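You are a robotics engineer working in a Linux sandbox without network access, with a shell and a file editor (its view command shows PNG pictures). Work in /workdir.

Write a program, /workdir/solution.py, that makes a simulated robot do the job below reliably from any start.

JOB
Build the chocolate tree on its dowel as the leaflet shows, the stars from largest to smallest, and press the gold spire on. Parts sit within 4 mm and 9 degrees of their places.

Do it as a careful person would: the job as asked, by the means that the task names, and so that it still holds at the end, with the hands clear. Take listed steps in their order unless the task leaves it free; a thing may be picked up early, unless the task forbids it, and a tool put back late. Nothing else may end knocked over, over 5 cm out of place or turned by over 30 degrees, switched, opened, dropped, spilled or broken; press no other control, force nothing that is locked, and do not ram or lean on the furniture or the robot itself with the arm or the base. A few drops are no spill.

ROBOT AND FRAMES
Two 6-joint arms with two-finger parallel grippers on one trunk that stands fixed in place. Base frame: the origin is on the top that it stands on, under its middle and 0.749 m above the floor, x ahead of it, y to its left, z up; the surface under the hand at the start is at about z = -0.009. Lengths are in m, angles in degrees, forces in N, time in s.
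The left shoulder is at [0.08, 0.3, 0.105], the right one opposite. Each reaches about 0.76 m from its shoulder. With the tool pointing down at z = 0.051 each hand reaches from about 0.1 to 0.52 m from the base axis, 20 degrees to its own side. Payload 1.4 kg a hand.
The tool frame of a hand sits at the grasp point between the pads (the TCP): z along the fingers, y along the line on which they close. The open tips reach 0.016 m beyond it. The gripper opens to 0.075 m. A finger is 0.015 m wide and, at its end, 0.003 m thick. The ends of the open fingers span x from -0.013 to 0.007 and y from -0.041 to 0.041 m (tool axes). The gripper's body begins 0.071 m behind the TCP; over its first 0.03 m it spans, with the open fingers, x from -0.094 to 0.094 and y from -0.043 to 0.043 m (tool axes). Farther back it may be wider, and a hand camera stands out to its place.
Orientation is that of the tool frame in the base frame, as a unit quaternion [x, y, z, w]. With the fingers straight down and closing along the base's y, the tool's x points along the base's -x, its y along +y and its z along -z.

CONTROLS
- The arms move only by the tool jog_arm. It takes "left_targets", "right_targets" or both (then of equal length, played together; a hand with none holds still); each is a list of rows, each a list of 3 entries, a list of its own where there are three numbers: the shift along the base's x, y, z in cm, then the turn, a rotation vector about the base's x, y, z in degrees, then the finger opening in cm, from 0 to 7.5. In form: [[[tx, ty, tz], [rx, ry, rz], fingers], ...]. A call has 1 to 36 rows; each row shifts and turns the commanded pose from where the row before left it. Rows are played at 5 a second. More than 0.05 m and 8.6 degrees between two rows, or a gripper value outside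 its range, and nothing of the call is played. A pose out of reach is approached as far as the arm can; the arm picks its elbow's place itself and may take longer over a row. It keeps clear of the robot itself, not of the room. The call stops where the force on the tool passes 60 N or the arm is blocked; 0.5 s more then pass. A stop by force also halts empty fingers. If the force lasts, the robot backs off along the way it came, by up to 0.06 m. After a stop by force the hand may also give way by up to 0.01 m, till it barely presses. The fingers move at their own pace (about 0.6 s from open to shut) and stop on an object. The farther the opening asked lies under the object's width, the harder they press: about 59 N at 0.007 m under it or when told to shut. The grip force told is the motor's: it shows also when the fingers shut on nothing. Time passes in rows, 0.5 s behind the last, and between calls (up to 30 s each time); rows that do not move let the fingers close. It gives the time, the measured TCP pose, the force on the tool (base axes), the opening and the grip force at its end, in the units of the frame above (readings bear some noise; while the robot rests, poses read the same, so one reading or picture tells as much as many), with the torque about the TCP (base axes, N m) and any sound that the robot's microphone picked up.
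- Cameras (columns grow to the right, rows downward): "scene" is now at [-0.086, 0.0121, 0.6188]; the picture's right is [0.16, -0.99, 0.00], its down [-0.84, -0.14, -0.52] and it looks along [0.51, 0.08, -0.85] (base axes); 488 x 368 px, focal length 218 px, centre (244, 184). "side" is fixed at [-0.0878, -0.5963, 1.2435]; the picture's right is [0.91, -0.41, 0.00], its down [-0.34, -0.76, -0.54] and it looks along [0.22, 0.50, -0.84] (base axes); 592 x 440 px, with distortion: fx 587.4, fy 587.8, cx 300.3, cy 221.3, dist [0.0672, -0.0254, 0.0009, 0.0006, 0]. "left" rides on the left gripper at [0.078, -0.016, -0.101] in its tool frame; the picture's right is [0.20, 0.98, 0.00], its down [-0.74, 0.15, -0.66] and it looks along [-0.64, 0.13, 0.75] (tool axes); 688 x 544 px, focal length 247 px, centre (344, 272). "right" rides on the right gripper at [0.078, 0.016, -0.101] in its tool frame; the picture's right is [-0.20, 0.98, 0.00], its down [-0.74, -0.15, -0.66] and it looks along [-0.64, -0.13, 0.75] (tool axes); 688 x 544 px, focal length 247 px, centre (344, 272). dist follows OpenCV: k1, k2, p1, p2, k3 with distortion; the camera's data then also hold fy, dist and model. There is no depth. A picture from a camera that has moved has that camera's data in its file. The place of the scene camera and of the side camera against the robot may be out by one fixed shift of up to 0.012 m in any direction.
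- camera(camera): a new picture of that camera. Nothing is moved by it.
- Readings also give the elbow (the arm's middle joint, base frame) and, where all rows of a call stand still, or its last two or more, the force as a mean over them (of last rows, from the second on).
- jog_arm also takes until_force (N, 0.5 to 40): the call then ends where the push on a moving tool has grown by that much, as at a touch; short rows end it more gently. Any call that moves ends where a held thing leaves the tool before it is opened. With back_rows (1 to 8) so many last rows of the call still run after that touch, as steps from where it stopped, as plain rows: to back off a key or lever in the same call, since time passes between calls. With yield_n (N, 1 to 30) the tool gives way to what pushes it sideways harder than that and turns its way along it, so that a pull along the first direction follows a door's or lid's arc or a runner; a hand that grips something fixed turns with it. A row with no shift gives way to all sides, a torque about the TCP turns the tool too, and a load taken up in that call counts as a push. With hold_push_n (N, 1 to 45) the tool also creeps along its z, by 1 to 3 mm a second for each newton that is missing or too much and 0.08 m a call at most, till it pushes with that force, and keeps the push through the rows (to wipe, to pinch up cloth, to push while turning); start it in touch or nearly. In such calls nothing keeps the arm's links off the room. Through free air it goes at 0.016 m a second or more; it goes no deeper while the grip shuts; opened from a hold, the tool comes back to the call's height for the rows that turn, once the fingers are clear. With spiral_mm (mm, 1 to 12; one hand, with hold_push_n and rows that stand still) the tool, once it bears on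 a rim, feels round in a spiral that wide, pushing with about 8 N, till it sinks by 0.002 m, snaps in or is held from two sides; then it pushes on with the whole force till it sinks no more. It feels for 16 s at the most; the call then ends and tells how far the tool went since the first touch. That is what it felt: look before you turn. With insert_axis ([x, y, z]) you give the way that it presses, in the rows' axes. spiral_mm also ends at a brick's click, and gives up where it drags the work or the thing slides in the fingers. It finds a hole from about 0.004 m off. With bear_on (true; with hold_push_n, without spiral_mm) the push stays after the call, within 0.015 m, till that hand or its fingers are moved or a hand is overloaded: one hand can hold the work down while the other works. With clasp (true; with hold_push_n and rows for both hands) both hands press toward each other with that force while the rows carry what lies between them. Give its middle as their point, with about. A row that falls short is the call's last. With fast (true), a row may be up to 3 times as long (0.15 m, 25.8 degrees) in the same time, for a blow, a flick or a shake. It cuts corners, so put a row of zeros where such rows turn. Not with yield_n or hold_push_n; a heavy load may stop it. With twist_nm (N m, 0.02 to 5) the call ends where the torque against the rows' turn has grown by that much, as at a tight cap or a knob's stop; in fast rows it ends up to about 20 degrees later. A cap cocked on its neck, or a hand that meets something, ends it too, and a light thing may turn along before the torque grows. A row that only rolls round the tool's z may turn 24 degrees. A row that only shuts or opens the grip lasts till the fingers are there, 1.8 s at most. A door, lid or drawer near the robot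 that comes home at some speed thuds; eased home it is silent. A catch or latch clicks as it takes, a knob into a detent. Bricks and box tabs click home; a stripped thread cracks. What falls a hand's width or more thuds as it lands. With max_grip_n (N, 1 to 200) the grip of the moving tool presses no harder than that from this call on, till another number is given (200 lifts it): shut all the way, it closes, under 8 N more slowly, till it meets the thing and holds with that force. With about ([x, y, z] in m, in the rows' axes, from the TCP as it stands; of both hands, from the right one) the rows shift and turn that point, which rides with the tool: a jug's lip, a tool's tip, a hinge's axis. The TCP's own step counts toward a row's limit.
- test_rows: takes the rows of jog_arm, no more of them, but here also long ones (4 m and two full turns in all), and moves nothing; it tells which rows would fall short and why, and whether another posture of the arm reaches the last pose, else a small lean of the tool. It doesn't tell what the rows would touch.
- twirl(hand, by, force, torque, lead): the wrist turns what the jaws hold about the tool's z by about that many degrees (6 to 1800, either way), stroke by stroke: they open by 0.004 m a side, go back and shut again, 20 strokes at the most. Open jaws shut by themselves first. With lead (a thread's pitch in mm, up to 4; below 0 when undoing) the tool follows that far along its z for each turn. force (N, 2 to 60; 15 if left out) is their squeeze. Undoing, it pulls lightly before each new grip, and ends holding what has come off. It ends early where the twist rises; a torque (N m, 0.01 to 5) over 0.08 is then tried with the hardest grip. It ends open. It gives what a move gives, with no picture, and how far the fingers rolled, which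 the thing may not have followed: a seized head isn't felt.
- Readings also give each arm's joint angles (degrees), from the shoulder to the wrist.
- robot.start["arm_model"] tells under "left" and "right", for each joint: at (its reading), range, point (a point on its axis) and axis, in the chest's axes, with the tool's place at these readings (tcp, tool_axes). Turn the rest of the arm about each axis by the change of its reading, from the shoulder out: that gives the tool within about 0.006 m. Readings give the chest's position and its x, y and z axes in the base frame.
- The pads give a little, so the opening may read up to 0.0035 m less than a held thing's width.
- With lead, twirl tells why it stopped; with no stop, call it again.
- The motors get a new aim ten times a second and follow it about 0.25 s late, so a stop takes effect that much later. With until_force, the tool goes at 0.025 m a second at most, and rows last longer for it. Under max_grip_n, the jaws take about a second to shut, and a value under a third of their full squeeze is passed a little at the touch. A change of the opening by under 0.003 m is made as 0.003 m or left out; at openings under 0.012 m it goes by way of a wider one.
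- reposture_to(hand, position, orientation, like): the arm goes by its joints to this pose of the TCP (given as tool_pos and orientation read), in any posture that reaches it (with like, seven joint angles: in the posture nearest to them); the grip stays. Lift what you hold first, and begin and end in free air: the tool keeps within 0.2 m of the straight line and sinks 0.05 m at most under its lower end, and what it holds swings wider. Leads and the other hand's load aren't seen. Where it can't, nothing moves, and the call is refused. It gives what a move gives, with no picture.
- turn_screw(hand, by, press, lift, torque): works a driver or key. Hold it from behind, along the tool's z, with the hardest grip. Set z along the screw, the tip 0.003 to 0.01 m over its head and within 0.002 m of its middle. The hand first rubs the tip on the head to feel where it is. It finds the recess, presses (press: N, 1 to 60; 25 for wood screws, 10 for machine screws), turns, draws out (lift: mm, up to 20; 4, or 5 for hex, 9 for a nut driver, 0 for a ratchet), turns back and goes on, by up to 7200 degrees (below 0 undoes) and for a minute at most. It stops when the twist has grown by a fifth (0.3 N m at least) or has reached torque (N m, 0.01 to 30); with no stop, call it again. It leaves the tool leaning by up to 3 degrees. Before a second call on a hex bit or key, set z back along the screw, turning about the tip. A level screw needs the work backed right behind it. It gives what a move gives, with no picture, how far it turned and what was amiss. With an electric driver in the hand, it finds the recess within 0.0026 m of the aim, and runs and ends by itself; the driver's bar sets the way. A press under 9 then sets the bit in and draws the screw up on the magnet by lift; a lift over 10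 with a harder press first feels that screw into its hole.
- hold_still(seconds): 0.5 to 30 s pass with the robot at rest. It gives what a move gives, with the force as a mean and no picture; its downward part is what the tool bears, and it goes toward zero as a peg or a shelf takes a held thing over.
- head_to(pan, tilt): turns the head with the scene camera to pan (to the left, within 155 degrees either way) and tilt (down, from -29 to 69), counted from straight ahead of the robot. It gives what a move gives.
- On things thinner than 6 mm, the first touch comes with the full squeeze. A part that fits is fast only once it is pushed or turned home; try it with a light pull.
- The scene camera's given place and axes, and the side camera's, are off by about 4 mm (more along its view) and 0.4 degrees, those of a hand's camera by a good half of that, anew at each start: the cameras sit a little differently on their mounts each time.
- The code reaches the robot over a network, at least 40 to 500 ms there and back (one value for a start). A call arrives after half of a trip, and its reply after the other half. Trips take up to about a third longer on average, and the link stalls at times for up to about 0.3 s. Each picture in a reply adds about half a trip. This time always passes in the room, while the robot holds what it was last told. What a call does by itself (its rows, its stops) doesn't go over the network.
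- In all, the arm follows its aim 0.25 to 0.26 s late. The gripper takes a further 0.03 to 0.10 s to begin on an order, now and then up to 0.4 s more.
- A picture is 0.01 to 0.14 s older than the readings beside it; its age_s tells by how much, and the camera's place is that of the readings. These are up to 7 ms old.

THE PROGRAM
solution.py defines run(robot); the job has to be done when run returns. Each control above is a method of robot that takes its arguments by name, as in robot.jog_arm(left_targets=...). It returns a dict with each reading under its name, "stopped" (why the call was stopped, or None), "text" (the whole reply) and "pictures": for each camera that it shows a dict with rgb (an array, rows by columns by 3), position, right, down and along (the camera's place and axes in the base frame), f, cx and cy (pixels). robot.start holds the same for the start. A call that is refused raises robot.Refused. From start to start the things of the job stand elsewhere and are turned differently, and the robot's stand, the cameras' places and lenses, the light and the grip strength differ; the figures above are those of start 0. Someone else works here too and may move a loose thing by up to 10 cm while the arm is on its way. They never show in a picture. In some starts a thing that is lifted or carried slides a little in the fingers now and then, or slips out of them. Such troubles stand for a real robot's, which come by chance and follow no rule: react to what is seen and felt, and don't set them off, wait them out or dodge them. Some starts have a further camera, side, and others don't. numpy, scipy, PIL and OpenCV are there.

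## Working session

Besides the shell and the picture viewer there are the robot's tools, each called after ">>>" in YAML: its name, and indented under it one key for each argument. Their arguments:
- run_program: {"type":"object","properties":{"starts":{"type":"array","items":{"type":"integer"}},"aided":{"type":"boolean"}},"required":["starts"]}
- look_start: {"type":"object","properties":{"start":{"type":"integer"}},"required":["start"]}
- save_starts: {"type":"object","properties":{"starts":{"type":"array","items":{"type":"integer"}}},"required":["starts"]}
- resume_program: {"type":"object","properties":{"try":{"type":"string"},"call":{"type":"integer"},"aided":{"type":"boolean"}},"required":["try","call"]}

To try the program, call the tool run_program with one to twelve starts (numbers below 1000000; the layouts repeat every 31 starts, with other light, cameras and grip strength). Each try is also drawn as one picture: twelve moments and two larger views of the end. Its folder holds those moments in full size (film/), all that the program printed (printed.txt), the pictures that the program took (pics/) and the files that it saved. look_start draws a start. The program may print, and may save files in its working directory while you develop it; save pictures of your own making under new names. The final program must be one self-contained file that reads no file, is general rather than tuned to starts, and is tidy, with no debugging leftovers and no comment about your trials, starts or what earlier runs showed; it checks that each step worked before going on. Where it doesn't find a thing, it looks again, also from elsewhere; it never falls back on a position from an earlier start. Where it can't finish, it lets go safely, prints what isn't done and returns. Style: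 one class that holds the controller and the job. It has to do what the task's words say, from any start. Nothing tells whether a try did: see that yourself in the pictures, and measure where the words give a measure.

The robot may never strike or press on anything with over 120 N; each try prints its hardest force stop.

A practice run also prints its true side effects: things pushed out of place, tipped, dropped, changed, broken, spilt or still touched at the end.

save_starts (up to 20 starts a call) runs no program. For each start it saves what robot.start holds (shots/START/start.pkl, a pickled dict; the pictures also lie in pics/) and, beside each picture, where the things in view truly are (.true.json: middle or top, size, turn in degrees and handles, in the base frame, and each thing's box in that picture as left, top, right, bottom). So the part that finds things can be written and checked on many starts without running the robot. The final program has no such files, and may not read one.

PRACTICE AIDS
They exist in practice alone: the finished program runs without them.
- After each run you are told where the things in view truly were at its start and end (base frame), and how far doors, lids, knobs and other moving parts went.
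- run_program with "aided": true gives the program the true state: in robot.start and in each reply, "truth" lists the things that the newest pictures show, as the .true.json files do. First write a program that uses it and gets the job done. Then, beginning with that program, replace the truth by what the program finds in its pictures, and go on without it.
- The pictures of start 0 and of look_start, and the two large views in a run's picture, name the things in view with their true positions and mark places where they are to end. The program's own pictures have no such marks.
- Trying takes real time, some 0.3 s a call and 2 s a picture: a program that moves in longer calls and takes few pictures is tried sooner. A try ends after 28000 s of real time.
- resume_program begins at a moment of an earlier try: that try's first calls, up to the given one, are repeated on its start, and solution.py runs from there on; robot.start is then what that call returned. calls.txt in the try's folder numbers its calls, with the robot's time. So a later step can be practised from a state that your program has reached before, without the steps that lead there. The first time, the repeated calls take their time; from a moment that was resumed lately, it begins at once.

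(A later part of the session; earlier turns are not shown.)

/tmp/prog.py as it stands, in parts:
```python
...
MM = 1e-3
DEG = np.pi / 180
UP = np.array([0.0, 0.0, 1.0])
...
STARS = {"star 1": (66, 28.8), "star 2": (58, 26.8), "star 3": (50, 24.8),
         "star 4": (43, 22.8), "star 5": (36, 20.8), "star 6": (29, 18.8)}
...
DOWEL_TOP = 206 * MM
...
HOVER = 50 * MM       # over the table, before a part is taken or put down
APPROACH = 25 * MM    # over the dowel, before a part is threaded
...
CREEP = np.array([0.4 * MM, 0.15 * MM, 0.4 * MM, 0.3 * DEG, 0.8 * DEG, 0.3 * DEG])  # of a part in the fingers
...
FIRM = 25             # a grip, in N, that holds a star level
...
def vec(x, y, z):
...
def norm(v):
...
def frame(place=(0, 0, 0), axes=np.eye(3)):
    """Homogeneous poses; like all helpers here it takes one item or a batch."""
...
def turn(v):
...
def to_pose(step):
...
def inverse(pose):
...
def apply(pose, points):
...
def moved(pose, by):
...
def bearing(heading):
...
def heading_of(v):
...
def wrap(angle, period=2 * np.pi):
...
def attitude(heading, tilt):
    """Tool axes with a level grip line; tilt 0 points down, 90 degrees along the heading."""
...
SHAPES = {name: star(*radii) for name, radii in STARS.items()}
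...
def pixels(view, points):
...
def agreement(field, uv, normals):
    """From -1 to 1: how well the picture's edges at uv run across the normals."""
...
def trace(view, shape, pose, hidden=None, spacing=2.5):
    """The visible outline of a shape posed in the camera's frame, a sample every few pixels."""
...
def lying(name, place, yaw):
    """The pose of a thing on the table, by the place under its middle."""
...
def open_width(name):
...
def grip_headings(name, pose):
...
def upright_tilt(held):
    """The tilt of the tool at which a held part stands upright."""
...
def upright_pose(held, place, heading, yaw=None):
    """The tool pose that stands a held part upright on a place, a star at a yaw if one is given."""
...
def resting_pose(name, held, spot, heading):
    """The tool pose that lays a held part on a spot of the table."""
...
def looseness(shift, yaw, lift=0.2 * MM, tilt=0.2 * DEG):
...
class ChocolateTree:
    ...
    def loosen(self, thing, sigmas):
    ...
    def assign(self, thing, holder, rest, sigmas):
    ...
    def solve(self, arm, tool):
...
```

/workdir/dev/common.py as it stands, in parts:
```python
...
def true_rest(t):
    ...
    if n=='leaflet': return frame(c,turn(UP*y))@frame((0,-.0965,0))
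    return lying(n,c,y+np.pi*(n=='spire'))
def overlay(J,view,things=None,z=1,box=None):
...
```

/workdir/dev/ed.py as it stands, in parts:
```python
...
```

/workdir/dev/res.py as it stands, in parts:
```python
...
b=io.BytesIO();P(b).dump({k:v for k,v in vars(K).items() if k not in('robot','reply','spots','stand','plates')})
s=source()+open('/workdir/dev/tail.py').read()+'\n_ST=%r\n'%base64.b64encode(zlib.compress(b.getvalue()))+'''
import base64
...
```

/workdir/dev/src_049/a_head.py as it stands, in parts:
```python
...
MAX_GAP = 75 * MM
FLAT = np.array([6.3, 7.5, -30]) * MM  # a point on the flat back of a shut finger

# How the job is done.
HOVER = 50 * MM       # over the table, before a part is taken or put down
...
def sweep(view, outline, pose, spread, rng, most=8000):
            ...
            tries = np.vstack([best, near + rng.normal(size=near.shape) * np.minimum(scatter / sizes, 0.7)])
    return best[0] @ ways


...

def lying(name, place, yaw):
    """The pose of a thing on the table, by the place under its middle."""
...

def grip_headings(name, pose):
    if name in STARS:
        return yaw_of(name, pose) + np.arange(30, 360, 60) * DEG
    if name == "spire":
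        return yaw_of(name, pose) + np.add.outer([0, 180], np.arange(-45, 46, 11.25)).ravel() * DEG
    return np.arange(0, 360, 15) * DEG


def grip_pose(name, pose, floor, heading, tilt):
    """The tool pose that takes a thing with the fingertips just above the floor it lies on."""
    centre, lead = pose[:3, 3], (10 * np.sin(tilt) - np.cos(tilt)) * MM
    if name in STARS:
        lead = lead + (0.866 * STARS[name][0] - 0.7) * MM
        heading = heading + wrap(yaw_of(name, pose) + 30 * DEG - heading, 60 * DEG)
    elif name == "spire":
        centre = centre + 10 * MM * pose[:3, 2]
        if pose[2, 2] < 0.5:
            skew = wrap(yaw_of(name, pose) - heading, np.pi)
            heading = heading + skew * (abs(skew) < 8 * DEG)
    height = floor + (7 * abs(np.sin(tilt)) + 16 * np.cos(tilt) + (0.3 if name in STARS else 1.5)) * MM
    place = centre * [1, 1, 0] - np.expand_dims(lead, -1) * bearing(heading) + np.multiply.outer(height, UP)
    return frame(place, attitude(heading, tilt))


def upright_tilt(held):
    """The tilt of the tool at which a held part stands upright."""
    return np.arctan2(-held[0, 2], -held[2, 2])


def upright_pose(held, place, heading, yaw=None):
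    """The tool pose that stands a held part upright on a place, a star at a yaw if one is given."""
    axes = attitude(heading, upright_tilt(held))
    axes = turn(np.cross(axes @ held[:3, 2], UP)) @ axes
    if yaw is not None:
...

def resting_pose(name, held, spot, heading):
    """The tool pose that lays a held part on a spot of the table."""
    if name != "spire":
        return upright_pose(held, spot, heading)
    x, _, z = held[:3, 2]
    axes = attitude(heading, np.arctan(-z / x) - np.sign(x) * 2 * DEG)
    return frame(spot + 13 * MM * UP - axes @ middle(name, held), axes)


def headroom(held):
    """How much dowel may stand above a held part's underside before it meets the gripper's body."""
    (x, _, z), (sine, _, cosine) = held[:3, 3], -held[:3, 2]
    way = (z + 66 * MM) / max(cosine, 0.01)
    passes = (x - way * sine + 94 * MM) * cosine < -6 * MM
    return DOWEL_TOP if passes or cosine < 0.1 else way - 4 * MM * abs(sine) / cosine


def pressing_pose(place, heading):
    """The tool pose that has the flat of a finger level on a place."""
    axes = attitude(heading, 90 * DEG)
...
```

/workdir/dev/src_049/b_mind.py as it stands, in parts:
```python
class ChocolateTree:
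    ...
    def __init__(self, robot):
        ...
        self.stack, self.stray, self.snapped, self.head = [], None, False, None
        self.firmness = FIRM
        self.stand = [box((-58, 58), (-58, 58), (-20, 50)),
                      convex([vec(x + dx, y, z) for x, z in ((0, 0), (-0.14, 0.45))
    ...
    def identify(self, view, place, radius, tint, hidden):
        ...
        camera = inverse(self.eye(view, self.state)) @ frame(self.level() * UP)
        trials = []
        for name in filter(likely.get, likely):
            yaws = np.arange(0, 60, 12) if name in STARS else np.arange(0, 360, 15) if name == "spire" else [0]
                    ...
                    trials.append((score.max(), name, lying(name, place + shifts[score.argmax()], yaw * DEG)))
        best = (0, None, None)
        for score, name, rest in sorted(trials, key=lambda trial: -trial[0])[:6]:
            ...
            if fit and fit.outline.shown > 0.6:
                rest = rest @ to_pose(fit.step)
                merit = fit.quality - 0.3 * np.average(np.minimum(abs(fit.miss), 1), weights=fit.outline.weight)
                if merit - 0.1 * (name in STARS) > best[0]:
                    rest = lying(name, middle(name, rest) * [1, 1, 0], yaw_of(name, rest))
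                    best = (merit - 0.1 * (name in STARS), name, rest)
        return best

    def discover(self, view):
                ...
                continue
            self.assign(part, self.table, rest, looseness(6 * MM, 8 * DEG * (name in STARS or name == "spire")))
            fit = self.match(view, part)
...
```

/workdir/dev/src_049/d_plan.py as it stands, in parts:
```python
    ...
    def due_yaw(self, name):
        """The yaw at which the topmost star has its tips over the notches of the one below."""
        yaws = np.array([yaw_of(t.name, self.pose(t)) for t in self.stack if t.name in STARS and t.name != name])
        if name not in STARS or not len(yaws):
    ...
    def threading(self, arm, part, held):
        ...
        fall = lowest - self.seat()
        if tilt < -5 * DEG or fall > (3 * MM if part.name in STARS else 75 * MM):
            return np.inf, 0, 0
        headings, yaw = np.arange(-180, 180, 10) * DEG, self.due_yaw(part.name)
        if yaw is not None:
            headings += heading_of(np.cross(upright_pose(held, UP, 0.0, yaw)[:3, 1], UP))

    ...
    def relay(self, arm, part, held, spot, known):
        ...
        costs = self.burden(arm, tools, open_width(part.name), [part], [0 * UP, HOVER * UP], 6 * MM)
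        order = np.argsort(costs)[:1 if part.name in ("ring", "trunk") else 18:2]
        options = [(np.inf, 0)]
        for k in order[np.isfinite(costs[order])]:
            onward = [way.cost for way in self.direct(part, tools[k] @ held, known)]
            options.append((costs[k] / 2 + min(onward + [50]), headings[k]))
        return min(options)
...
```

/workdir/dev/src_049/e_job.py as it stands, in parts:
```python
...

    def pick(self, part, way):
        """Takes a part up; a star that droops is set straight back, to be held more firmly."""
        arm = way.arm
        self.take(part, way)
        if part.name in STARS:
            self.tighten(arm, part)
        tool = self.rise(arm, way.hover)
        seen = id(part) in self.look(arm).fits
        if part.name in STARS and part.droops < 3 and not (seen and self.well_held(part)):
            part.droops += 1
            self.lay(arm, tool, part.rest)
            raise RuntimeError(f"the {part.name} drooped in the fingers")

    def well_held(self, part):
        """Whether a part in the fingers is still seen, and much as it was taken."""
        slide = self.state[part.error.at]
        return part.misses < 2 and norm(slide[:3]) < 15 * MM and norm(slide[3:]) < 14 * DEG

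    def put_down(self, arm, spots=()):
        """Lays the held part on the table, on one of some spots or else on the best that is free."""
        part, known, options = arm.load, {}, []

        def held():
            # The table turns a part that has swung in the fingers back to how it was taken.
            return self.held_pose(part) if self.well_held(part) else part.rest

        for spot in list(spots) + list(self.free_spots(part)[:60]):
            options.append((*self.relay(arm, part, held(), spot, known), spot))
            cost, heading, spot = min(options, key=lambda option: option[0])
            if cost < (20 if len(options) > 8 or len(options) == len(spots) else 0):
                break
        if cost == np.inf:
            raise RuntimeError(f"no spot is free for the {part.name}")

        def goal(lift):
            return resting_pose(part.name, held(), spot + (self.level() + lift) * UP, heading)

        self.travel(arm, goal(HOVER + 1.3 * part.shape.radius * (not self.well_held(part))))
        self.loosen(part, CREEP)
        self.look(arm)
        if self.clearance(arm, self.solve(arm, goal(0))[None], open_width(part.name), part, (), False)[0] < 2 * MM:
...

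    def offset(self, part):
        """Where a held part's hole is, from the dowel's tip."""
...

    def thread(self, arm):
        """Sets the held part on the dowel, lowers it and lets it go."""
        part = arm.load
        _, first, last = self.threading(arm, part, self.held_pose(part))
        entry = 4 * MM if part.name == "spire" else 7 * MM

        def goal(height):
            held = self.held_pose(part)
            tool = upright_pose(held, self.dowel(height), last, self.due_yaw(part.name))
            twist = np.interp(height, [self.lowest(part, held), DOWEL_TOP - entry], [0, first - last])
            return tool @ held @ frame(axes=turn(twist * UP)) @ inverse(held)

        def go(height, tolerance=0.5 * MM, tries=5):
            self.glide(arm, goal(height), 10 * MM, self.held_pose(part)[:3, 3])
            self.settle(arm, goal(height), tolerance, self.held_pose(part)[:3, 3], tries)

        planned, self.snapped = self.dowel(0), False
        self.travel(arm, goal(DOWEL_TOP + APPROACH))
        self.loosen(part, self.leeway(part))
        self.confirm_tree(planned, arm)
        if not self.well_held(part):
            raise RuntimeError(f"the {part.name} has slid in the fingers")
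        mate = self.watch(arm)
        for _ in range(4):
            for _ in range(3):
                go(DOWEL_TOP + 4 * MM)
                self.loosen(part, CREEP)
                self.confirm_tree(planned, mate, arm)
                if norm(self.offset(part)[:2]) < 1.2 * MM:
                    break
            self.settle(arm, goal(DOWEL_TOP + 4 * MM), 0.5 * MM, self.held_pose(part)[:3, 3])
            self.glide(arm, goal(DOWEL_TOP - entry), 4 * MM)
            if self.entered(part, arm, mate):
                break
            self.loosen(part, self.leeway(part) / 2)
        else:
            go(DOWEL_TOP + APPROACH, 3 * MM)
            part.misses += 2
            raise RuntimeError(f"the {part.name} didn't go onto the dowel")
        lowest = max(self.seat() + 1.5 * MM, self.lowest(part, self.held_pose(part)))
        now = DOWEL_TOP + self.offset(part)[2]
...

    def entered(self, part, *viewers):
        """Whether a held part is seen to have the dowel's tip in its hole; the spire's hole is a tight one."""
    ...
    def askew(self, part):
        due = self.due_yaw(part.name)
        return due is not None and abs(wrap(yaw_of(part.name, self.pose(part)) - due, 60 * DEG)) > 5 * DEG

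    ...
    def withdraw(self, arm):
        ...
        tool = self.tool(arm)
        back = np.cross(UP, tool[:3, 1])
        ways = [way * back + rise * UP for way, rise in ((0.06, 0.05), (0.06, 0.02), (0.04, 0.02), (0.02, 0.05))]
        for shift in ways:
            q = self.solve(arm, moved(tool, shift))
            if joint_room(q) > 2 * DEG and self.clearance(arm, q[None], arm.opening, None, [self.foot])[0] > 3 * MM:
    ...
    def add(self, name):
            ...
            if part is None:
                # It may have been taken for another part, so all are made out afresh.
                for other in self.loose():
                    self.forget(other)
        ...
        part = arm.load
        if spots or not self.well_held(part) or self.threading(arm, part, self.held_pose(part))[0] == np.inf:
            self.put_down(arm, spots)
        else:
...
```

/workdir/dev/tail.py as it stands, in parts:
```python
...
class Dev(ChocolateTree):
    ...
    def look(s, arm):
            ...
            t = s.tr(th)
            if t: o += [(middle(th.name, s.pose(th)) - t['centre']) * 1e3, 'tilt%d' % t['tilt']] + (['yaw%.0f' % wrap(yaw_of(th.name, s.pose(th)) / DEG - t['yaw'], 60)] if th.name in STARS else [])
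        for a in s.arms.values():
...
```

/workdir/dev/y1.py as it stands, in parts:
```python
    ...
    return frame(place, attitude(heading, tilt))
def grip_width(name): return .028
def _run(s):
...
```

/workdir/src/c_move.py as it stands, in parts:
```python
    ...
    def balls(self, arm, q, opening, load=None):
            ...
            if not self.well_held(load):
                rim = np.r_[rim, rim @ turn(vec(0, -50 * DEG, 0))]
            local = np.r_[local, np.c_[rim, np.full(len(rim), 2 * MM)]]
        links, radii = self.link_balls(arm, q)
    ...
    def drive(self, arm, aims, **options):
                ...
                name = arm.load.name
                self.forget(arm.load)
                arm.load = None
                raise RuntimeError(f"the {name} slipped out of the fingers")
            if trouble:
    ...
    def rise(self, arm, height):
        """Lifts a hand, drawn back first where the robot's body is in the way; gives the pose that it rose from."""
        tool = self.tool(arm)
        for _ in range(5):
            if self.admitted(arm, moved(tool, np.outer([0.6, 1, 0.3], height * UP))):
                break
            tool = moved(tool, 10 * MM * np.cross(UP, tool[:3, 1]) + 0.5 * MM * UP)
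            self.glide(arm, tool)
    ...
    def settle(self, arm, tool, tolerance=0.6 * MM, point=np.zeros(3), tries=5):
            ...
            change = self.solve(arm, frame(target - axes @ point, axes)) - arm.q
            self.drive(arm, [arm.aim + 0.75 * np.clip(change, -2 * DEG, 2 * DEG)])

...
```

```bash
cd /workdir/dev; python - <<'E'
from ed import *
import re
# ---- helpers
sub(A,'''FLAT = np.array([6.3, 7.5, -30]) * MM  # a point on the flat back of a shut finger
''','''FLAT = np.array([6.3, 7.5, -30]) * MM  # a point on the flat back of a shut finger
PADS = np.array([1.0, 0.0, 10.0]) * MM  # where the fingers touch a part
''')
cut(A,'def lying(name, place, yaw):','def grip_width','''def lying(name, place, yaw, sideways):
    """The pose of a part on the table, upright or on its side, by the place under its middle."""
    axes, shape = turn(yaw * UP), SHAPES[name]
    if not sideways:
        return frame(place, axes)
    axes = axes @ turn(vec(0, 88 if name == "spire" else 90, 0) * DEG)
    return frame(place + shape.radius * UP - shape.height / 2 * axes[:, 2], axes)


def middle(name, pose):
    return apply(pose, UP[None] * SHAPES[name].height / 2)[..., 0, :]


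def on_side(pose):
    return abs(pose[2, 2]) < 0.7


def has_yaw(name, pose):
    return name in STARS or on_side(pose)


def yaw_of(pose):
    return heading_of(pose[:3, 2 if on_side(pose) else 0])


def at_rest(name, pose):
    """The pose on the table that a part sinks to from a pose close to it."""
    return lying(name, middle(name, pose) * [1, 1, 0], yaw_of(pose), on_side(pose))


''')
cut(A,'def grip_headings','def upright_tilt','''def grip_headings(name, pose):
    if name in STARS:
        return yaw_of(pose) + np.arange(30, 360, 60) * DEG
    if on_side(pose):
        skews = np.linspace(-45, 45, 9) if name == "spire" else [-12, 0, 12]
        return yaw_of(pose) + np.add.outer([0, 180], skews).ravel() * DEG
    return np.arange(0, 360, 15) * DEG


def grip_pose(name, pose, floor, heading, tilt):
    """The tool pose that takes a thing with the fingertips just above the floor it lies on."""
    centre, lead = pose[:3, 3], PADS[2] * np.sin(tilt) - PADS[0] * np.cos(tilt)
    if name in STARS:
        lead = lead + (0.866 * STARS[name][0] - 0.7) * MM
        heading = heading + wrap(yaw_of(pose) + 30 * DEG - heading, 60 * DEG)
    elif on_side(pose):
        skew = wrap(yaw_of(pose) - heading, np.pi)
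        heading = heading + skew * (abs(skew) < 8 * DEG)
        if name == "spire":
            centre = centre + 10 * MM * pose[:3, 2]
        else:
            centre, floor = middle(name, pose), floor + SHAPES[name].radius - 9 * MM
    height = floor + (7 * abs(np.sin(tilt)) + 16 * np.cos(tilt) + (0.3 if name in STARS else 1.5)) * MM
    place = centre * [1, 1, 0] - np.expand_dims(lead, -1) * bearing(heading) + np.multiply.outer(height, UP)
    return frame(place, attitude(heading, tilt))


def ahead_of(tool):
    """The level direction in which a tool's fingers lean."""
    return np.cross(tool[:3, 1], UP)


''')
cut(A,'def resting_pose','def headroom','''def resting_pose(name, held, spot, heading):
    """The tool pose that lays a held part on a spot of the table, with the hand camera clear of that."""
    tilt = upright_tilt(held)
    if name != "spire" and -50 * DEG < tilt < 68 * DEG:
        steeper = frame(PADS, turn(vec(0, max(tilt - 50 * DEG, 0), 0))) @ frame(-PADS)
        return upright_pose(held, spot, heading) @ steeper
    x, _, z = held[:3, 2]
    axes = attitude(heading, np.arctan(-z / x) - np.sign(x) * 2 * DEG)
    return frame(spot + SHAPES[name].radius * UP - axes @ middle(name, held), axes)


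def levelling_arc(tool, reach):
    """Tool poses down to a given one that lay a hanging star level on a support some way ahead of the pads."""
    lever = 7 * MM * UP - reach * ahead_of(tool)
    shifts = turn(np.outer(np.arange(90, -1, -15) * DEG, tool[:3, 1])) @ lever - lever
    return moved(tool, np.vstack([shifts[0] + 20 * MM * UP + 40 * MM * ahead_of(tool), shifts]))


''')
# ---- seeing
sub(B,'''        self.firmness = FIRM
''','''        self.firmness, self.toppled = FIRM, {"spire"}
''')
cut(B,'''        trials = []
        for name in filter(likely.get, likely):''','        best = (0, None, None)','''        kinds = [(name, False) for name in likely if likely[name] and name != "spire"]
        kinds += [(name, True) for name in likely if likely[name] and name in self.toppled - set(STARS)]
        trials = []
        for name, sideways in kinds:
            yaws = np.arange(0, 60, 12) if name in STARS else np.arange(0, 360, 15) if sideways else [0]
            reach = 5 if name == "ring" else 7
            shifts = vec(*np.mgrid[-reach:reach + 1, -reach:reach + 1].reshape(2, -1), 0) * 3 * MM
            for yaw in yaws:
                rest = lying(name, place, yaw * DEG, sideways)
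                outline = trace(view, SHAPES[name], camera @ rest, spacing=3.0)
                if len(outline.uv) > 5:
                    uv = pixels(view, apply(camera @ rest, outline.place) + (shifts @ camera[:3, :3].T)[:, None])
                    score = agreement(view.field, uv, outline.normals) @ outline.weight / outline.weight.sum()
                    trials.append((score.max(), name, moved(rest, shifts[score.argmax()])))
''')
cut(B,'''                rest = rest @ to_pose(fit.step)
''','        return best\n','''                merit = fit.quality - 0.3 * np.average(np.minimum(abs(fit.miss), 1), weights=fit.outline.weight)
                merit -= 0.1 * (name in STARS)
                if merit > best[0]:
                    best = (merit, name, at_rest(name, rest @ to_pose(fit.step)))
''')
sub(B,'8 * DEG * (name in STARS or name == "spire")','8 * DEG * has_yaw(name, rest)')
# ---- moving
sub(C,'''                rim = np.r_[rim, rim @ turn(vec(0, -50 * DEG, 0))]
''','''                rim = np.vstack((rim - PADS) @ turn(vec(0, [0, -45, -90], 0) * DEG) + PADS)
''')
sub(C,'''                self.forget(arm.load)
                arm.load = None
''','''                self.toppled.add(name)
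                self.forget(arm.load)
                arm.load = None
''')
sub(C,'''            self.drive(arm, [arm.aim + 0.75 * np.clip(change, -2 * DEG, 2 * DEG)])''','''            self.drive(arm, [arm.aim + 0.75 * change * min(1, 2 * DEG / abs(change).max())])''')
sub(C,'10 * MM * np.cross(UP, tool[:3, 1]) + 0.5 * MM * UP','0.5 * MM * UP - 10 * MM * ahead_of(tool)')
sub(C,'''        tool = self.tool(arm)
        ahead = np.cross(tool[:3, 1], UP)
''','''        ahead = ahead_of(self.tool(arm))
''')
# ---- planning
sub(D,'yaw_of(t.name, self.pose(t))','yaw_of(self.pose(t))')
sub(D,'''        if tilt < -5 * DEG or fall > (3 * MM if part.name in STARS else 75 * MM):
''','''        flattest = np.pi if part.name == "spire" else 62 * DEG
        if not -5 * DEG <= tilt <= flattest or fall > (3 * MM if part.name in STARS else 75 * MM):
''')
sub(D,'heading_of(np.cross(upright_pose(held, UP, 0.0, yaw)[:3, 1], UP))','heading_of(ahead_of(upright_pose(held, UP, 0.0, yaw)))')
sub(D,'[:1 if part.name in ("ring", "trunk") else 18:2]','[:18 if has_yaw(part.name, tools[0] @ held) else 1:2]')
sub(D,'''            onward = [way.cost for way in self.direct(part, tools[k] @ held, known)]
''','''            pose = moved(at_rest(part.name, tools[k] @ held), self.level() * UP)
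            onward = [way.cost for way in self.direct(part, pose, known)]
''')
# ---- job
cut(E,'    def pick(self, part, way):','    def offset(self, part):','''    def pick(self, part, way):
        """Takes a part up; a star that droops is set straight back if it can be held more firmly."""
        arm = way.arm
        self.take(part, way)
        if part.name in STARS:
            self.tighten(arm, part)
        tool = self.rise(arm, way.hover)
        seen = id(part) in self.look(arm).fits
        if part.name in STARS and not (seen and self.well_held(part)):
            part.misses += 2
            if not self.limp(part):
                part.droops += 1
                self.lay(arm, tool)
                raise RuntimeError(f"the {part.name} drooped in the fingers")

    def well_held(self, part):
        """Whether a part in the fingers is still seen, and much as it was taken."""
        slide = self.state[part.error.at]
        return part.misses < 2 and norm(slide[:3]) < 15 * MM and norm(slide[3:]) < 14 * DEG

    def limp(self, part):
        """Whether a part is a star that stands no firmer grip, and so is carried hanging once it droops."""
        return part.name in STARS and (self.firmness < FIRM or part.droops > 2)

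    def hold(self, part):
        """A part's pose in the fingers; one that has swung is turned back by what it is laid on."""
        return self.held_pose(part) if self.well_held(part) else part.rest

    def put_down(self, arm, spots=()):
        """Lays the held part on the table, on one of some spots or else on the best that is free."""
        part, known, options = arm.load, {}, []
        for spot in list(spots) + list(self.free_spots(part)[:60]):
            options.append((*self.relay(arm, part, self.hold(part), spot, known), spot))
            cost, heading, spot = min(options, key=lambda option: option[0])
            if cost < (20 if len(options) > 8 or len(options) == len(spots) else 0):
                break
        if cost == np.inf:
            raise RuntimeError(f"no spot is free for the {part.name}")

        def goal(lift):
            return resting_pose(part.name, self.hold(part), spot + (self.level() + lift) * UP, heading)

        descent = [goal(HOVER + 20 * MM * (not self.well_held(part)))]
        if part.name in STARS and not self.well_held(part):
            descent = levelling_arc(goal(5 * MM), 1.73 * part.shape.radius)
        self.travel(arm, descent[0])
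        self.loosen(part, CREEP)
        self.look(arm)
        if not self.roomy(arm, goal(0)):
            raise RuntimeError(f"the spot for the {part.name} isn't free")
        for tool in descent[1:]:
            self.glide(arm, tool)
        self.lay(arm, goal(0.3 * MM))

    def roomy(self, arm, tool):
        """Whether there is room to open the fingers round their load at a pose."""
        opening = open_width(arm.load.name)
        return self.clearance(arm, self.solve(arm, tool)[None], opening, arm.load, (), False)[0] > 2 * MM

    def lay(self, arm, tool):
        """Lowers the tool to a pose that has its load on the table, and leaves that there."""
        self.glide(arm, moved(tool, 5 * MM * UP))
        self.settle(arm, tool, MM, tries=3)
        part, arm.load = arm.load, None
        rest = at_rest(part.name, self.tool(arm) @ self.hold(part))
        self.assign(part, self.table, rest, looseness(2 * MM, 3 * DEG * has_yaw(part.name, rest)))
        self.fingers(arm, open_width(part.name))
        self.glide(arm, moved(self.tool(arm), 0.6 * HOVER * UP))
        self.confirm(arm, part)

''')
cut(E,'    def thread(self, arm):','    def entered(','''    def thread(self, arm):
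        """Sets the held part on the dowel, lowers it and lets it go; a hanging star comes level on the tip."""
        part, hanging = arm.load, not self.well_held(arm.load)
        _, first, last = self.threading(arm, part, self.hold(part))
        above = DOWEL_TOP + 4 * MM * (not hanging)
        inside = DOWEL_TOP - (4 if part.name == "spire" else 7) * MM

        def goal(height):
            held = self.hold(part)
            tool = upright_pose(held, self.dowel(height), last, self.due_yaw(part.name))
            twist = np.interp(height, [self.lowest(part, held), inside], [0, first - last])
            return tool @ held @ frame(axes=turn(twist * UP)) @ inverse(held)

        def go(height, tolerance=0.5 * MM, tries=5):
            self.glide(arm, goal(height), 10 * MM, self.hold(part)[:3, 3])
            self.settle(arm, goal(height), tolerance, self.hold(part)[:3, 3], tries)

        def check(*viewers):
            self.confirm_tree(planned, *viewers)
            if not self.well_held(part):
                give_up("has slid in the fingers")

        def give_up(trouble):
            part.misses += 2
            self.glide(arm, moved(self.tool(arm), 1.9 * part.shape.radius * UP))
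            raise RuntimeError(f"the {part.name} {trouble}")

        planned, self.snapped = self.dowel(0), False
        if hanging:
            mate = self.prop_up(arm, goal(above), planned)
        else:
            self.travel(arm, goal(DOWEL_TOP + APPROACH))
            self.loosen(part, self.leeway(part))
            check(arm)
            mate = self.watch(arm)
        for _ in range(4):
            for _ in range(4):
                go(above)
                self.loosen(part, CREEP)
                check(mate, arm)
                if norm(self.offset(part)[:2]) < 1.2 * MM and norm(self.pose(part)[:2, 2]) < 3 * DEG:
                    break
            self.settle(arm, goal(above), 0.5 * MM, self.hold(part)[:3, 3])
            self.glide(arm, goal(inside), 4 * MM)
            if self.entered(part, arm, mate):
                break
            self.loosen(part, self.leeway(part) / 2)
        else:
            give_up("didn't go onto the dowel")
        self.assign(part, arm, self.held_pose(part), CREEP)
        lowest = max(self.seat() + 1.5 * MM, self.lowest(part, self.hold(part)))
        now = DOWEL_TOP + self.offset(part)[2]
        for height in np.linspace(now, lowest, int(max(now - lowest, 0) / (30 * MM)) + 2)[1:]:
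            go(height, 1.2 * MM, 2)
            if DOWEL_TOP + self.offset(part)[2] > height + 5 * MM:
                break
        self.leave_on_dowel(arm)

    def prop_up(self, arm, tool, planned):
        """Lays a hanging star on the dowel's tip, just short of its hole; gives the arm that watches."""
        star, short = arm.load, 9 * MM
        descent = levelling_arc(moved(tool, short * ahead_of(tool)), 0.866 * star.shape.radius - short)
        self.travel(arm, descent[0])
        mate = self.watch(arm)
        self.confirm_tree(planned, mate, arm)
        for tool in descent[1:]:
            self.glide(arm, moved(tool, self.dowel(0) - planned), 8 * MM)
        self.assign(star, arm, star.rest, self.leeway(star))
        self.confirm_tree(planned, mate, arm)
        return mate

''')
sub(E,'yaw_of(part.name, self.pose(part))','yaw_of(self.pose(part))')
sub(E,'''        back = np.cross(UP, tool[:3, 1])
        ways = [way * back + rise * UP for way, rise in ((0.06, 0.05), (0.06, 0.02), (0.04, 0.02), (0.02, 0.05))]
        for shift in ways:
''','''        for back, rise in ((0.06, 0.05), (0.06, 0.02), (0.04, 0.02), (0.02, 0.05)):
            shift = rise * UP - back * ahead_of(tool)
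''')
sub(E,'''                # It may have been taken for another part, so all are made out afresh.
''','''                # It may lie on its side or have been taken for another part, so all are made out afresh.
                self.toppled.add(name)
''')
sub(E,'''        if spots or not self.well_held(part) or self.threading(arm, part, self.held_pose(part))[0] == np.inf:
''','''        fit = (self.well_held(part) or self.limp(part)) and self.threading(arm, part, self.hold(part))[0] < np.inf
        if spots or not fit:
''')
sub('/workdir/dev/tail.py','yaw_of(th.name, s.pose(th))','yaw_of(s.pose(th))')
sub('/workdir/dev/common.py',"lying(n,c,y+np.pi*(n=='spire'))","lying(n,c,y+np.pi*(n=='spire'),n=='spire')")
E
cd ..; grep -n "yaw_of(.*name\|lying(" src/*.py; sh dev/mk.sh; awk 'length>120{print FILENAME": "FNR}' src/*.py
cat > dev/y2.py <<'E'
Dev.done=lambda s: len(s.stack)>=4
E
python dev/res.py 049_start227 101 dev/y2.py
```

```text
src/a_head.py:533:def lying(name, place, yaw, sideways):
src/a_head.py:560:    return lying(name, middle(name, pose) * [1, 1, 0], yaw_of(pose), on_side(pose))
src/b_mind.py:339:                rest = lying(name, place, yaw * DEG, sideways)
src/d_plan.py:16:        yaws = np.array([yaw_of(self.pose(t)) for t in self.stack if t.name in STARS and t.name != name])
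2118 solution.py
```

>>> resume_program:
  try: "049_start227"
  call: 101
  aided: true

```text
start 227: the program ran to its end; ended at 1433 s after 661 calls; force stops 0; side effects: none; picture: runs/052_start227/film.png
truly, at the start (base frame, m): marble tree foot middle [0.331, -0.218, 0.094], turned -97.0 degrees; chocolate trunk middle [0.42, 0.149, 0.004], turned -50.0 degrees; chocolate star middle [0.229, -0.629, -0.003], turned 15.0 degrees; white chocolate ring middle [0.144, -0.009, -0.002], turned 158.0 degrees; chocolate star middle [0.136, -0.125, -0.003], turned 146.0 degrees; white chocolate ring middle [0.35, -0.348, -0.002], turned 3.0 degrees; chocolate star middle [0.279, 0.145, -0.003], turned -87.0 degrees; white chocolate ring middle [0.274, -0.442, -0.002], turned -172.0 degrees; chocolate star middle [0.366, -0.431, -0.003], turned -18.0 degrees; white chocolate ring middle [0.484, -0.263, -0.002], turned -126.0 degrees; chocolate star middle [0.378, -0.061, -0.003], turned -152.0 degrees; white chocolate ring middle [0.531, 0.077, -0.002], turned 1.0 degrees; chocolate star middle [0.116, -0.436, -0.003], turned -90.0 degrees; gold spire middle [0.564, -0.343, 0.005], turned 105.0 degrees; chocolate tree leaflet middle [0.678, 0.019, 0.124], turned -96.0 degrees
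truly, at the end (base frame, m): marble tree foot middle [0.332, -0.218, 0.094], turned -97.0 degrees; chocolate trunk middle [0.332, -0.218, 0.028], turned -87.0 degrees; chocolate star middle [0.303, -0.374, 0.004], turned 71.0 degrees; white chocolate ring middle [0.144, -0.009, -0.002], turned 158.0 degrees; chocolate star middle [0.136, -0.125, -0.003], turned 146.0 degrees; white chocolate ring middle [0.416, -0.342, -0.002], turned -61.0 degrees; chocolate star middle [0.279, 0.145, -0.003], turned -87.0 degrees; white chocolate ring middle [0.272, -0.445, -0.002], turned -172.0 degrees; chocolate star middle [0.366, -0.432, -0.003], turned -18.0 degrees; white chocolate ring middle [0.489, -0.258, -0.002], turned -129.0 degrees; chocolate star middle [0.378, -0.061, -0.003], turned -152.0 degrees; white chocolate ring middle [0.531, 0.077, -0.002], turned 1.0 degrees; chocolate star middle [0.116, -0.436, -0.003], turned -90.0 degrees; gold spire middle [0.564, -0.343, 0.005], turned 105.0 degrees
Trouble: the star 1 slipped out of the fingers.
Trouble: the star 1 slipped out of the fingers.
Trouble: the star 1 can't be found.
Trouble: the star 1 slipped out of the fingers.
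Trouble: the star 1 can't be found.
Trouble: the star 1 can't be found.
Trouble: the star 1 can't be found.
Trouble: the star 1 can't be found.
Trouble: the star 1 can't be found.
Trouble: the star 1 can't be found.
Trouble: the star 1 can't be found.
Trouble: the star 1 can't be found.
Trouble: the star 1 can't be found.
Not done: these parts aren't on the tree: star 1, ring, star 2, ring, star 3, ring, star 4, ring, star 5, ring, star 6, spire
stack 1 snapped False calls 659 pics 157 clock 1432.6 cpu 157
```

```bash
cd /workdir; grep -v "survey\|FORGET" runs/052_start227/dev.txt | cut -c1-220 | head -50; python - <<'E'
import sys;sys.path.insert(0,'/workdir/dev')
from replay import *
st,L,F=load('052_start227')
for n,(nm,k,r) in enumerate(L[:110],1):
    if nm=='jog_arm' and 'right_targets' in k and k['right_targets'][0][2]==0: print(n,len(k['right_targets']),{a:round(b,1) for a,b in k.items() if 'targets' not in a},r['right_finger_gap'],r['right_gripper_force'],r['clock'],r['right_tool_pos'],(r['stopped'] or '')[:20])
E
```

```text
PLAN 3 t160 star 1 right h285 a40 cost 0.2  [ 21.3 -61.4]
  look 6 r confirm fits 1 known 15 | star 1 q0.90 n352 [-16.   15.   -0.9] tilt0 yaw-0
  look 12 r confirm fits 1 known 15 | star 1 q0.89 n280 [-16.   14.9  -1. ] tilt0 yaw-0
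  grasp 18 True 68.3 8.1
  tight 24 67.2 8.5 11.797164090000004
  look 29 r pick fits 0 known 15 | star 1 MISS [-13.4   9.4  22.2] tilt25 yaw1 | foot MISS [-14.9  15.6  -1. ] tilt0
   ! 32 stopped in row 9 (right hand): the held thing left the tool; the commanded pose is now the measured one ['heard: thud']
PRINT Trouble: the star 1 slipped out of the fingers.
PLAN 44 t212 star 1 right h340 a35 cost 0.5  [ 47.6 -38.6]
  look 47 r confirm fits 4 known 15 | star 1 q0.74 n349 [-14.2  14.7  -1.2] tilt180 yaw-0
  look 49 r confirm fits 5 known 15 | star 1 q0.76 n287 [-13.8  14.5  -1.2] tilt180 yaw-0
  grasp 56 True 66.7 5.3
  tight 58 65.3 9.0 9.0
  look 63 r pick fits 4 known 15 | star 1 MISS [-9.6 12.9 20.1] tilt157 yaw-1 | foot MISS [-15.1  15.8  -0.7] tilt0
   ! 65 stopped in row 14 (right hand): the held thing left the tool; the commanded pose is now the measured one []
PRINT Trouble: the star 1 slipped out of the fingers.
PRINT Trouble: the star 1 can't be found.
PLAN 146 t399 star 1 right h362 a40 cost 0.2  [ 46. -31.]
  look 149 r confirm fits 6 known 15 | star 1 q0.56 n340 [-13.6  14.7   2.1] tilt180 yaw-0
  look 151 r confirm fits 6 known 15 | star 1 q0.66 n281 [-13.3  14.8   2. ] tilt180 yaw-0
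  grasp 155 True 65.3 8.6
  tight 155 65.3 8.6 9.0
  look 160 r pick fits 5 known 15 | star 1 q0.73 n135 [-9.  16.5 22.6] tilt156 yaw1 | foot q0.93 n92 [-15.3  15.    2.2] tilt0
   ! 162 stopped in row 8 (right hand): the held thing left the tool; the commanded pose is now the measured one []
PRINT Trouble: the star 1 slipped out of the fingers.
PRINT Trouble: the star 1 can't be found.
PRINT Trouble: the star 1 can't be found.
PRINT Trouble: the star 1 can't be found.
PRINT Trouble: the star 1 can't be found.
PRINT Trouble: the star 1 can't be found.
PRINT Trouble: the star 1 can't be found.
PRINT Trouble: the star 1 can't be found.
PRINT Trouble: the star 1 can't be found.
PRINT Trouble: the star 1 can't be found.
PRINT Not done: these parts aren't on the tree: star 1, ring, star 2, ring, star 3, ring, star 4, ring, star 5, ring, star 6, spire
17 2 {'max_grip_n': 8} 0.0683 8.0 176.1 [0.2173, -0.5677, 0.0074] 
18 2 {} 0.0683 8.1 177.2 [0.2173, -0.5677, 0.0074] 
19 2 {'max_grip_n': 10.7} 0.0683 8.6 178.3 [0.2173, -0.5677, 0.0074] 
20 2 {'max_grip_n': 11.4} 0.0683 8.2 179.5 [0.2173, -0.5677, 0.0074] 
21 2 {'max_grip_n': 12.3} 0.0683 8.3 180.6 [0.2173, -0.5677, 0.0074] 
22 2 {'max_grip_n': 13.1} 0.0683 8.3 181.9 [0.2173, -0.5677, 0.0074] 
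23 2 {'max_grip_n': 14.0} 0.0672 9.3 183.0 [0.2173, -0.5677, 0.0074] 
24 2 {'max_grip_n': 13.1} 0.0672 8.5 184.1 [0.2173, -0.5677, 0.0074] 
28 7 {} 0.0672 8.6 186.8 [0.2157, -0.566, 0.056] 
31 28 {} 0.066 10.0 194.0 [0.379, -0.4092, 0.1658] 
32 28 {} 0.043 0.0 197.2 [0.3974, -0.3086, 0.2181] stopped in row 9 (ri
34 12 {} 0.0 32.7 200.6 [0.4582, -0.3033, 0.1576] 
37 13 {} 0.0 32.1 205.4 [0.3032, -0.3972, 0.2137] 
40 14 {} 0.0 32.8 210.6 [0.1945, -0.4749, 0.2873] 
55 2 {'max_grip_n': 8} 0.0667 4.7 226.7 [0.4367, -0.3783, 0.0038] 
56 2 {} 0.0667 5.3 227.8 [0.4367, -0.3783, 0.0038] 
57 2 {'max_grip_n': 10.7} 0.0653 9.2 229.4 [0.4368, -0.3788, 0.0039] 
58 2 {'max_grip_n': 10} 0.0653 9.0 230.5 [0.4368, -0.3788, 0.0039] 
62 7 {} 0.0653 9.1 233.2 [0.4334, -0.3794, 0.0507] 
65 35 {} 0.0366 0.0 238.8 [0.4449, -0.3114, 0.1297] stopped in row 14 (r
67 11 {} 0.0 39.0 242.1 [0.4108, -0.3302, 0.1796] 
70 18 {} 0.0 38.7 248.1 [0.3427, -0.1515, 0.197] 
73 11 {} 0.0 39.2 253.0 [0.4375, -0.3486, 0.1783] 
76 13 {} 0.0 39.5 257.5 [0.3049, -0.3844, 0.1354] 
79 33 {} 0.0 39.3 266.3 [0.1793, -0.1122, 0.1671] 
82 31 {} 0.0 39.5 274.3 [0.1941, -0.4735, 0.2866] 
93 15 {} 0.0 39.2 299.9 [0.4544, -0.3512, 0.1772] 
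96 15 {} 0.0 39.1 304.9 [0.1938, -0.4739, 0.285] 
106 15 {} 0.0 39.2 327.4 [0.3819, -0.3167, 0.1716] 
109 20 {} 0.0 39.4 334.0 [0.1693, 0.0721, 0.1902] 
```

```bash
cd /workdir; cat > dev/y1.py <<'E'
_gp=grip_pose
def grip_pose(name,pose,floor,heading,tilt):
    t=_gp(name,pose,floor,heading,tilt); return moved(t,DEEP*MM*ahead_of(t))
def _run(s):
    global DEEP
    part=s.parts[1];arm=s.arms['right'];s.target=part
    def rep(tag):
        s.robot.camera(camera='scene');t=s.tr(part)
        s.robot.camera(camera='right');t=s.tr(part) or t
        print(tag,'%.1f'%(arm.gap*1e3),s.reply['right_gripper_force'],t and (apply(inverse(s.tool(arm)),np.array([t['centre']])+[-.016,.015,-.001])[0]*1e3,t['tilt']))
    for DEEP,tilt in ((12,40),(8,40),(5,40),(8,50),(2,40)):
        print('deep',DEEP,tilt)
        way=Record(arm=arm,heading=285*DEG,tilt=tilt*DEG,opening=.075,hover=HOVER)
        s.take(part,way);rep('taken');tool=s.tool(arm)
        arc=levelling_arc(tool,.114)
        for p in arc[-2:1:-1]: s.glide(arm,moved(p,-.7*((p-tool)[:3,3]*[1,1,0])))
        rep('up');p=moved(s.tool(arm),.04*UP);s.glide(arm,p);rep('hang')
        for i in range(2):
            s.glide(arm,moved(p,[.1,.1,.05])@frame(axes=turn(vec(0,-.3,.2))),.03);s.glide(arm,p,.03);rep('moved')
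        for p in arc[2:]: s.glide(arm,moved(p,.004*UP-.3*((p-tool)[:3,3]*[1,1,0])))
        rep('down');part.misses=2
        s.attempt(s.lay,arm,tool)
Dev.run=_run
E
python dev/res.py 049_start227 101 dev/y1.py
```

```text
(no output)
```

>>> resume_program:
  try: "049_start227"
  call: 101
  aided: true

```text
start 227: the program ran to its end; ended at 178 s after 17 calls; force stops 0; side effects: none; picture: runs/053_start227/film.png
truly, at the start (base frame, m): marble tree foot middle [0.331, -0.218, 0.094], turned -97.0 degrees; chocolate trunk middle [0.42, 0.149, 0.004], turned -50.0 degrees; chocolate star middle [0.229, -0.629, -0.003], turned 15.0 degrees; white chocolate ring middle [0.144, -0.009, -0.002], turned 158.0 degrees; chocolate star middle [0.136, -0.125, -0.003], turned 146.0 degrees; white chocolate ring middle [0.35, -0.348, -0.002], turned 3.0 degrees; chocolate star middle [0.279, 0.145, -0.003], turned -87.0 degrees; white chocolate ring middle [0.274, -0.442, -0.002], turned -172.0 degrees; chocolate star middle [0.366, -0.431, -0.003], turned -18.0 degrees; white chocolate ring middle [0.484, -0.263, -0.002], turned -126.0 degrees; chocolate star middle [0.378, -0.061, -0.003], turned -152.0 degrees; white chocolate ring middle [0.531, 0.077, -0.002], turned 1.0 degrees; chocolate star middle [0.116, -0.436, -0.003], turned -90.0 degrees; gold spire middle [0.564, -0.343, 0.005], turned 105.0 degrees; chocolate tree leaflet middle [0.678, 0.019, 0.124], turned -96.0 degrees
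truly, at the end (base frame, m): marble tree foot middle [0.332, -0.218, 0.094], turned -97.0 degrees; chocolate trunk middle [0.332, -0.218, 0.028], turned -87.0 degrees; chocolate star middle [0.229, -0.63, -0.003], turned 15.0 degrees; white chocolate ring middle [0.144, -0.009, -0.002], turned 158.0 degrees; chocolate star middle [0.136, -0.125, -0.003], turned 146.0 degrees; white chocolate ring middle [0.35, -0.348, -0.002], turned 3.0 degrees; chocolate star middle [0.279, 0.145, -0.003], turned -87.0 degrees; white chocolate ring middle [0.274, -0.442, -0.002], turned -172.0 degrees; chocolate star middle [0.366, -0.431, -0.003], turned -18.0 degrees; white chocolate ring middle [0.484, -0.263, -0.002], turned -126.0 degrees; chocolate star middle [0.378, -0.061, -0.003], turned -152.0 degrees; white chocolate ring middle [0.531, 0.077, -0.002], turned 1.0 degrees; gold spire middle [0.564, -0.343, 0.005], turned 105.0 degrees
deep 12 40
taken 67.9 7.6 (array([-31.5,   0.8,  40.9]), 0)
solution.py", line 2113, in run
    J = Dev(spy); J.run()
                  ~~~~~^^
  File "solution.py", line 2148, in _run
    for p in arc[-2:1:-1]: s.glide(arm,moved(p,-.7*((p-tool)[:3,3]*[1,1,0])))
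                           ~~~~~~~^^^^^^^^^^^^^^^^^^^^^^^^^^^^^^^^^^^^^^^^^^^
  File "solution.py", line 1291, in glide
    self.drive(arm, np.vstack([aims, aims[-1]]))
    ~~~~~~~~~~^^^^^^^^^^^^^^^^^^^^^^^^^^^^^^^^^^
  File "solution.py", line 2101, in drive
    try: super().drive(arm, aims, **k)
         ~~~~~~~~~~~~~^^^^^^^^^^^^^^^^
  File "solution.py", line 1255, in drive
    raise RuntimeError(f"the {name} slipped out of the fingers")
RuntimeError: the star 1 slipped out of the fingers

stack 1 snapped False calls 15 pics 4 clock 178.0 cpu 0
```

```bash
cd /workdir; cat > dev/gl.py <<'E'
import sys;sys.path.insert(0,'/workdir/dev')
from replay import *
st,L,F=load(sys.argv[1]);h=sys.argv[2]
for n,(nm,k,r) in enumerate(L,1):
    if int(sys.argv[3])<=n<=int(sys.argv[4]) and nm=='jog_arm' and h+'_targets' in k: print(n,len(k[h+'_targets']),k[h+'_targets'][0][2],{a:round(b,1) for a,b in k.items() if 'targets' not in a},r[h+'_finger_gap'],r[h+'_gripper_force'],r['clock'],r[h+'_tool_pos'],r[h+'_contact_force'],(r['stopped'] or '')[:80])
E
python dev/gl.py 053 right 5 20; python - <<'E'
import sys;sys.path.insert(0,'/workdir/dev')
from replay import *
st,L,F=load('049_start227')
a=[cv2.resize(cv2.imread(F[n])[::-1,::-1][340:544,470:674],None,fx=3,fy=3,interpolation=cv2.INTER_CUBIC) for n in (246,293)]
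a=[((x/255.)**.55*255).astype('u1') for x in a]
sheet(a,'v/a.png',2)
E
ls runs/053_start227/film
```

```text
6 1 7.5 {} 0.0747 0.1 167.0 [0.2185, -0.578, 0.021] [-2.4, 1.8, -0.1] 
7 1 7.5 {} 0.0747 0.1 167.9 [0.2201, -0.5782, 0.0213] [-3.2, 1.8, -0.3] 
8 4 7.5 {} 0.0747 0.0 169.4 [0.2199, -0.5786, 0.0084] [0.3, 0.2, 2.7] 
9 1 7.5 {} 0.0747 0.1 170.4 [0.2197, -0.5774, 0.0065] [-0.6, 1.0, 2.9] 
10 2 0 {'max_grip_n': 8} 0.0679 7.2 171.9 [0.2189, -0.578, 0.0062] [0.6, 1.1, 0.9] 
11 2 0 {} 0.0679 7.6 173.0 [0.2189, -0.578, 0.0062] [1.0, 0.5, 0.4] 
14 5 0 {} 0.0674 5.5 175.4 [0.2198, -0.5788, 0.0333] [0.3, 0.1, -4.3] 
15 5 0 {} 0.0405 0.1 178.0 [0.2222, -0.5835, 0.0613] [-0.1, -0.2, -0.9] stopped in row 4 (right hand): the held thing left the tool; the commanded pose 
00_158s.png
01_158s.png
02_167s.png
03_167s.png
04_167s.png
05_167s.png
06_173s.png
07_173s.png
08_173s.png
09_173s.png
10_178s.png
11_178s.png
```

View /workdir/v/a.png

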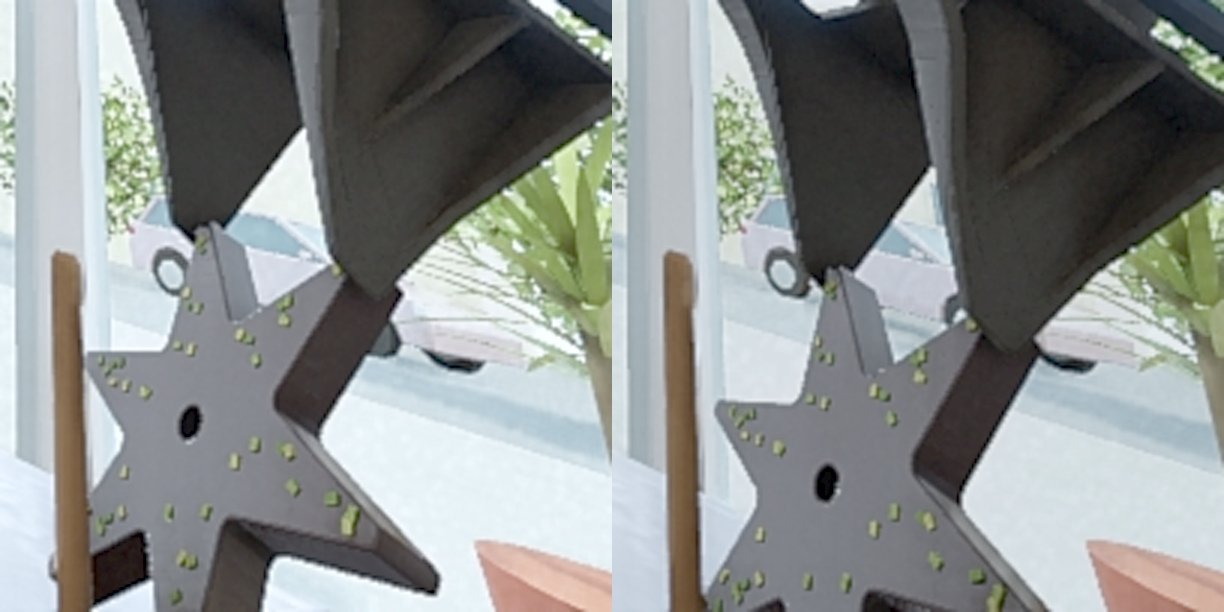

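```bash
cd /workdir; cat > dev/y1.py <<'E'
_gp=grip_pose
def grip_pose(name,pose,floor,heading,tilt):
    t=_gp(name,pose,floor,heading,tilt); return moved(t,DEEP*MM*ahead_of(t)-LOW*MM*UP)
def _run(s):
    global DEEP,LOW
    part=s.parts[1];arm=s.arms['right'];s.target=part
    def rep():
        s.robot.camera(camera='right');t=s.tr(part)
        return '%.1f/%.1f z%.0f tilt%d fz%.0f'%(arm.gap*1e3,s.reply['right_gripper_force'],t['centre'][2]*1e3,t['tilt'],s.reply['right_contact_force'][2])
    for DEEP,LOW,tilt in ((0,2.5,40),(3,2.5,40),(0,2.5,50),(0,2.5,25),(-3,2.5,25),(-3,2.5,40),(3,0,40),(0,0,40),(0,2.5,10)):
        way=Record(arm=arm,heading=285*DEG,tilt=tilt*DEG,opening=.075,hover=HOVER)
        s.take(part,way);o=[rep()];tool=s.tool(arm)
        s.glide(arm,moved(tool,.025*UP),4*MM);o+=[rep()]
        print(DEEP,LOW,tilt,'z%.1f'%((tool[2,3]-s.level())*1e3),o);part.misses=2
        s.attempt(s.lay,arm,tool)
Dev.run=_run
E
python dev/res.py 049_start227 101 dev/y1.py
```

```text
(no output)
```

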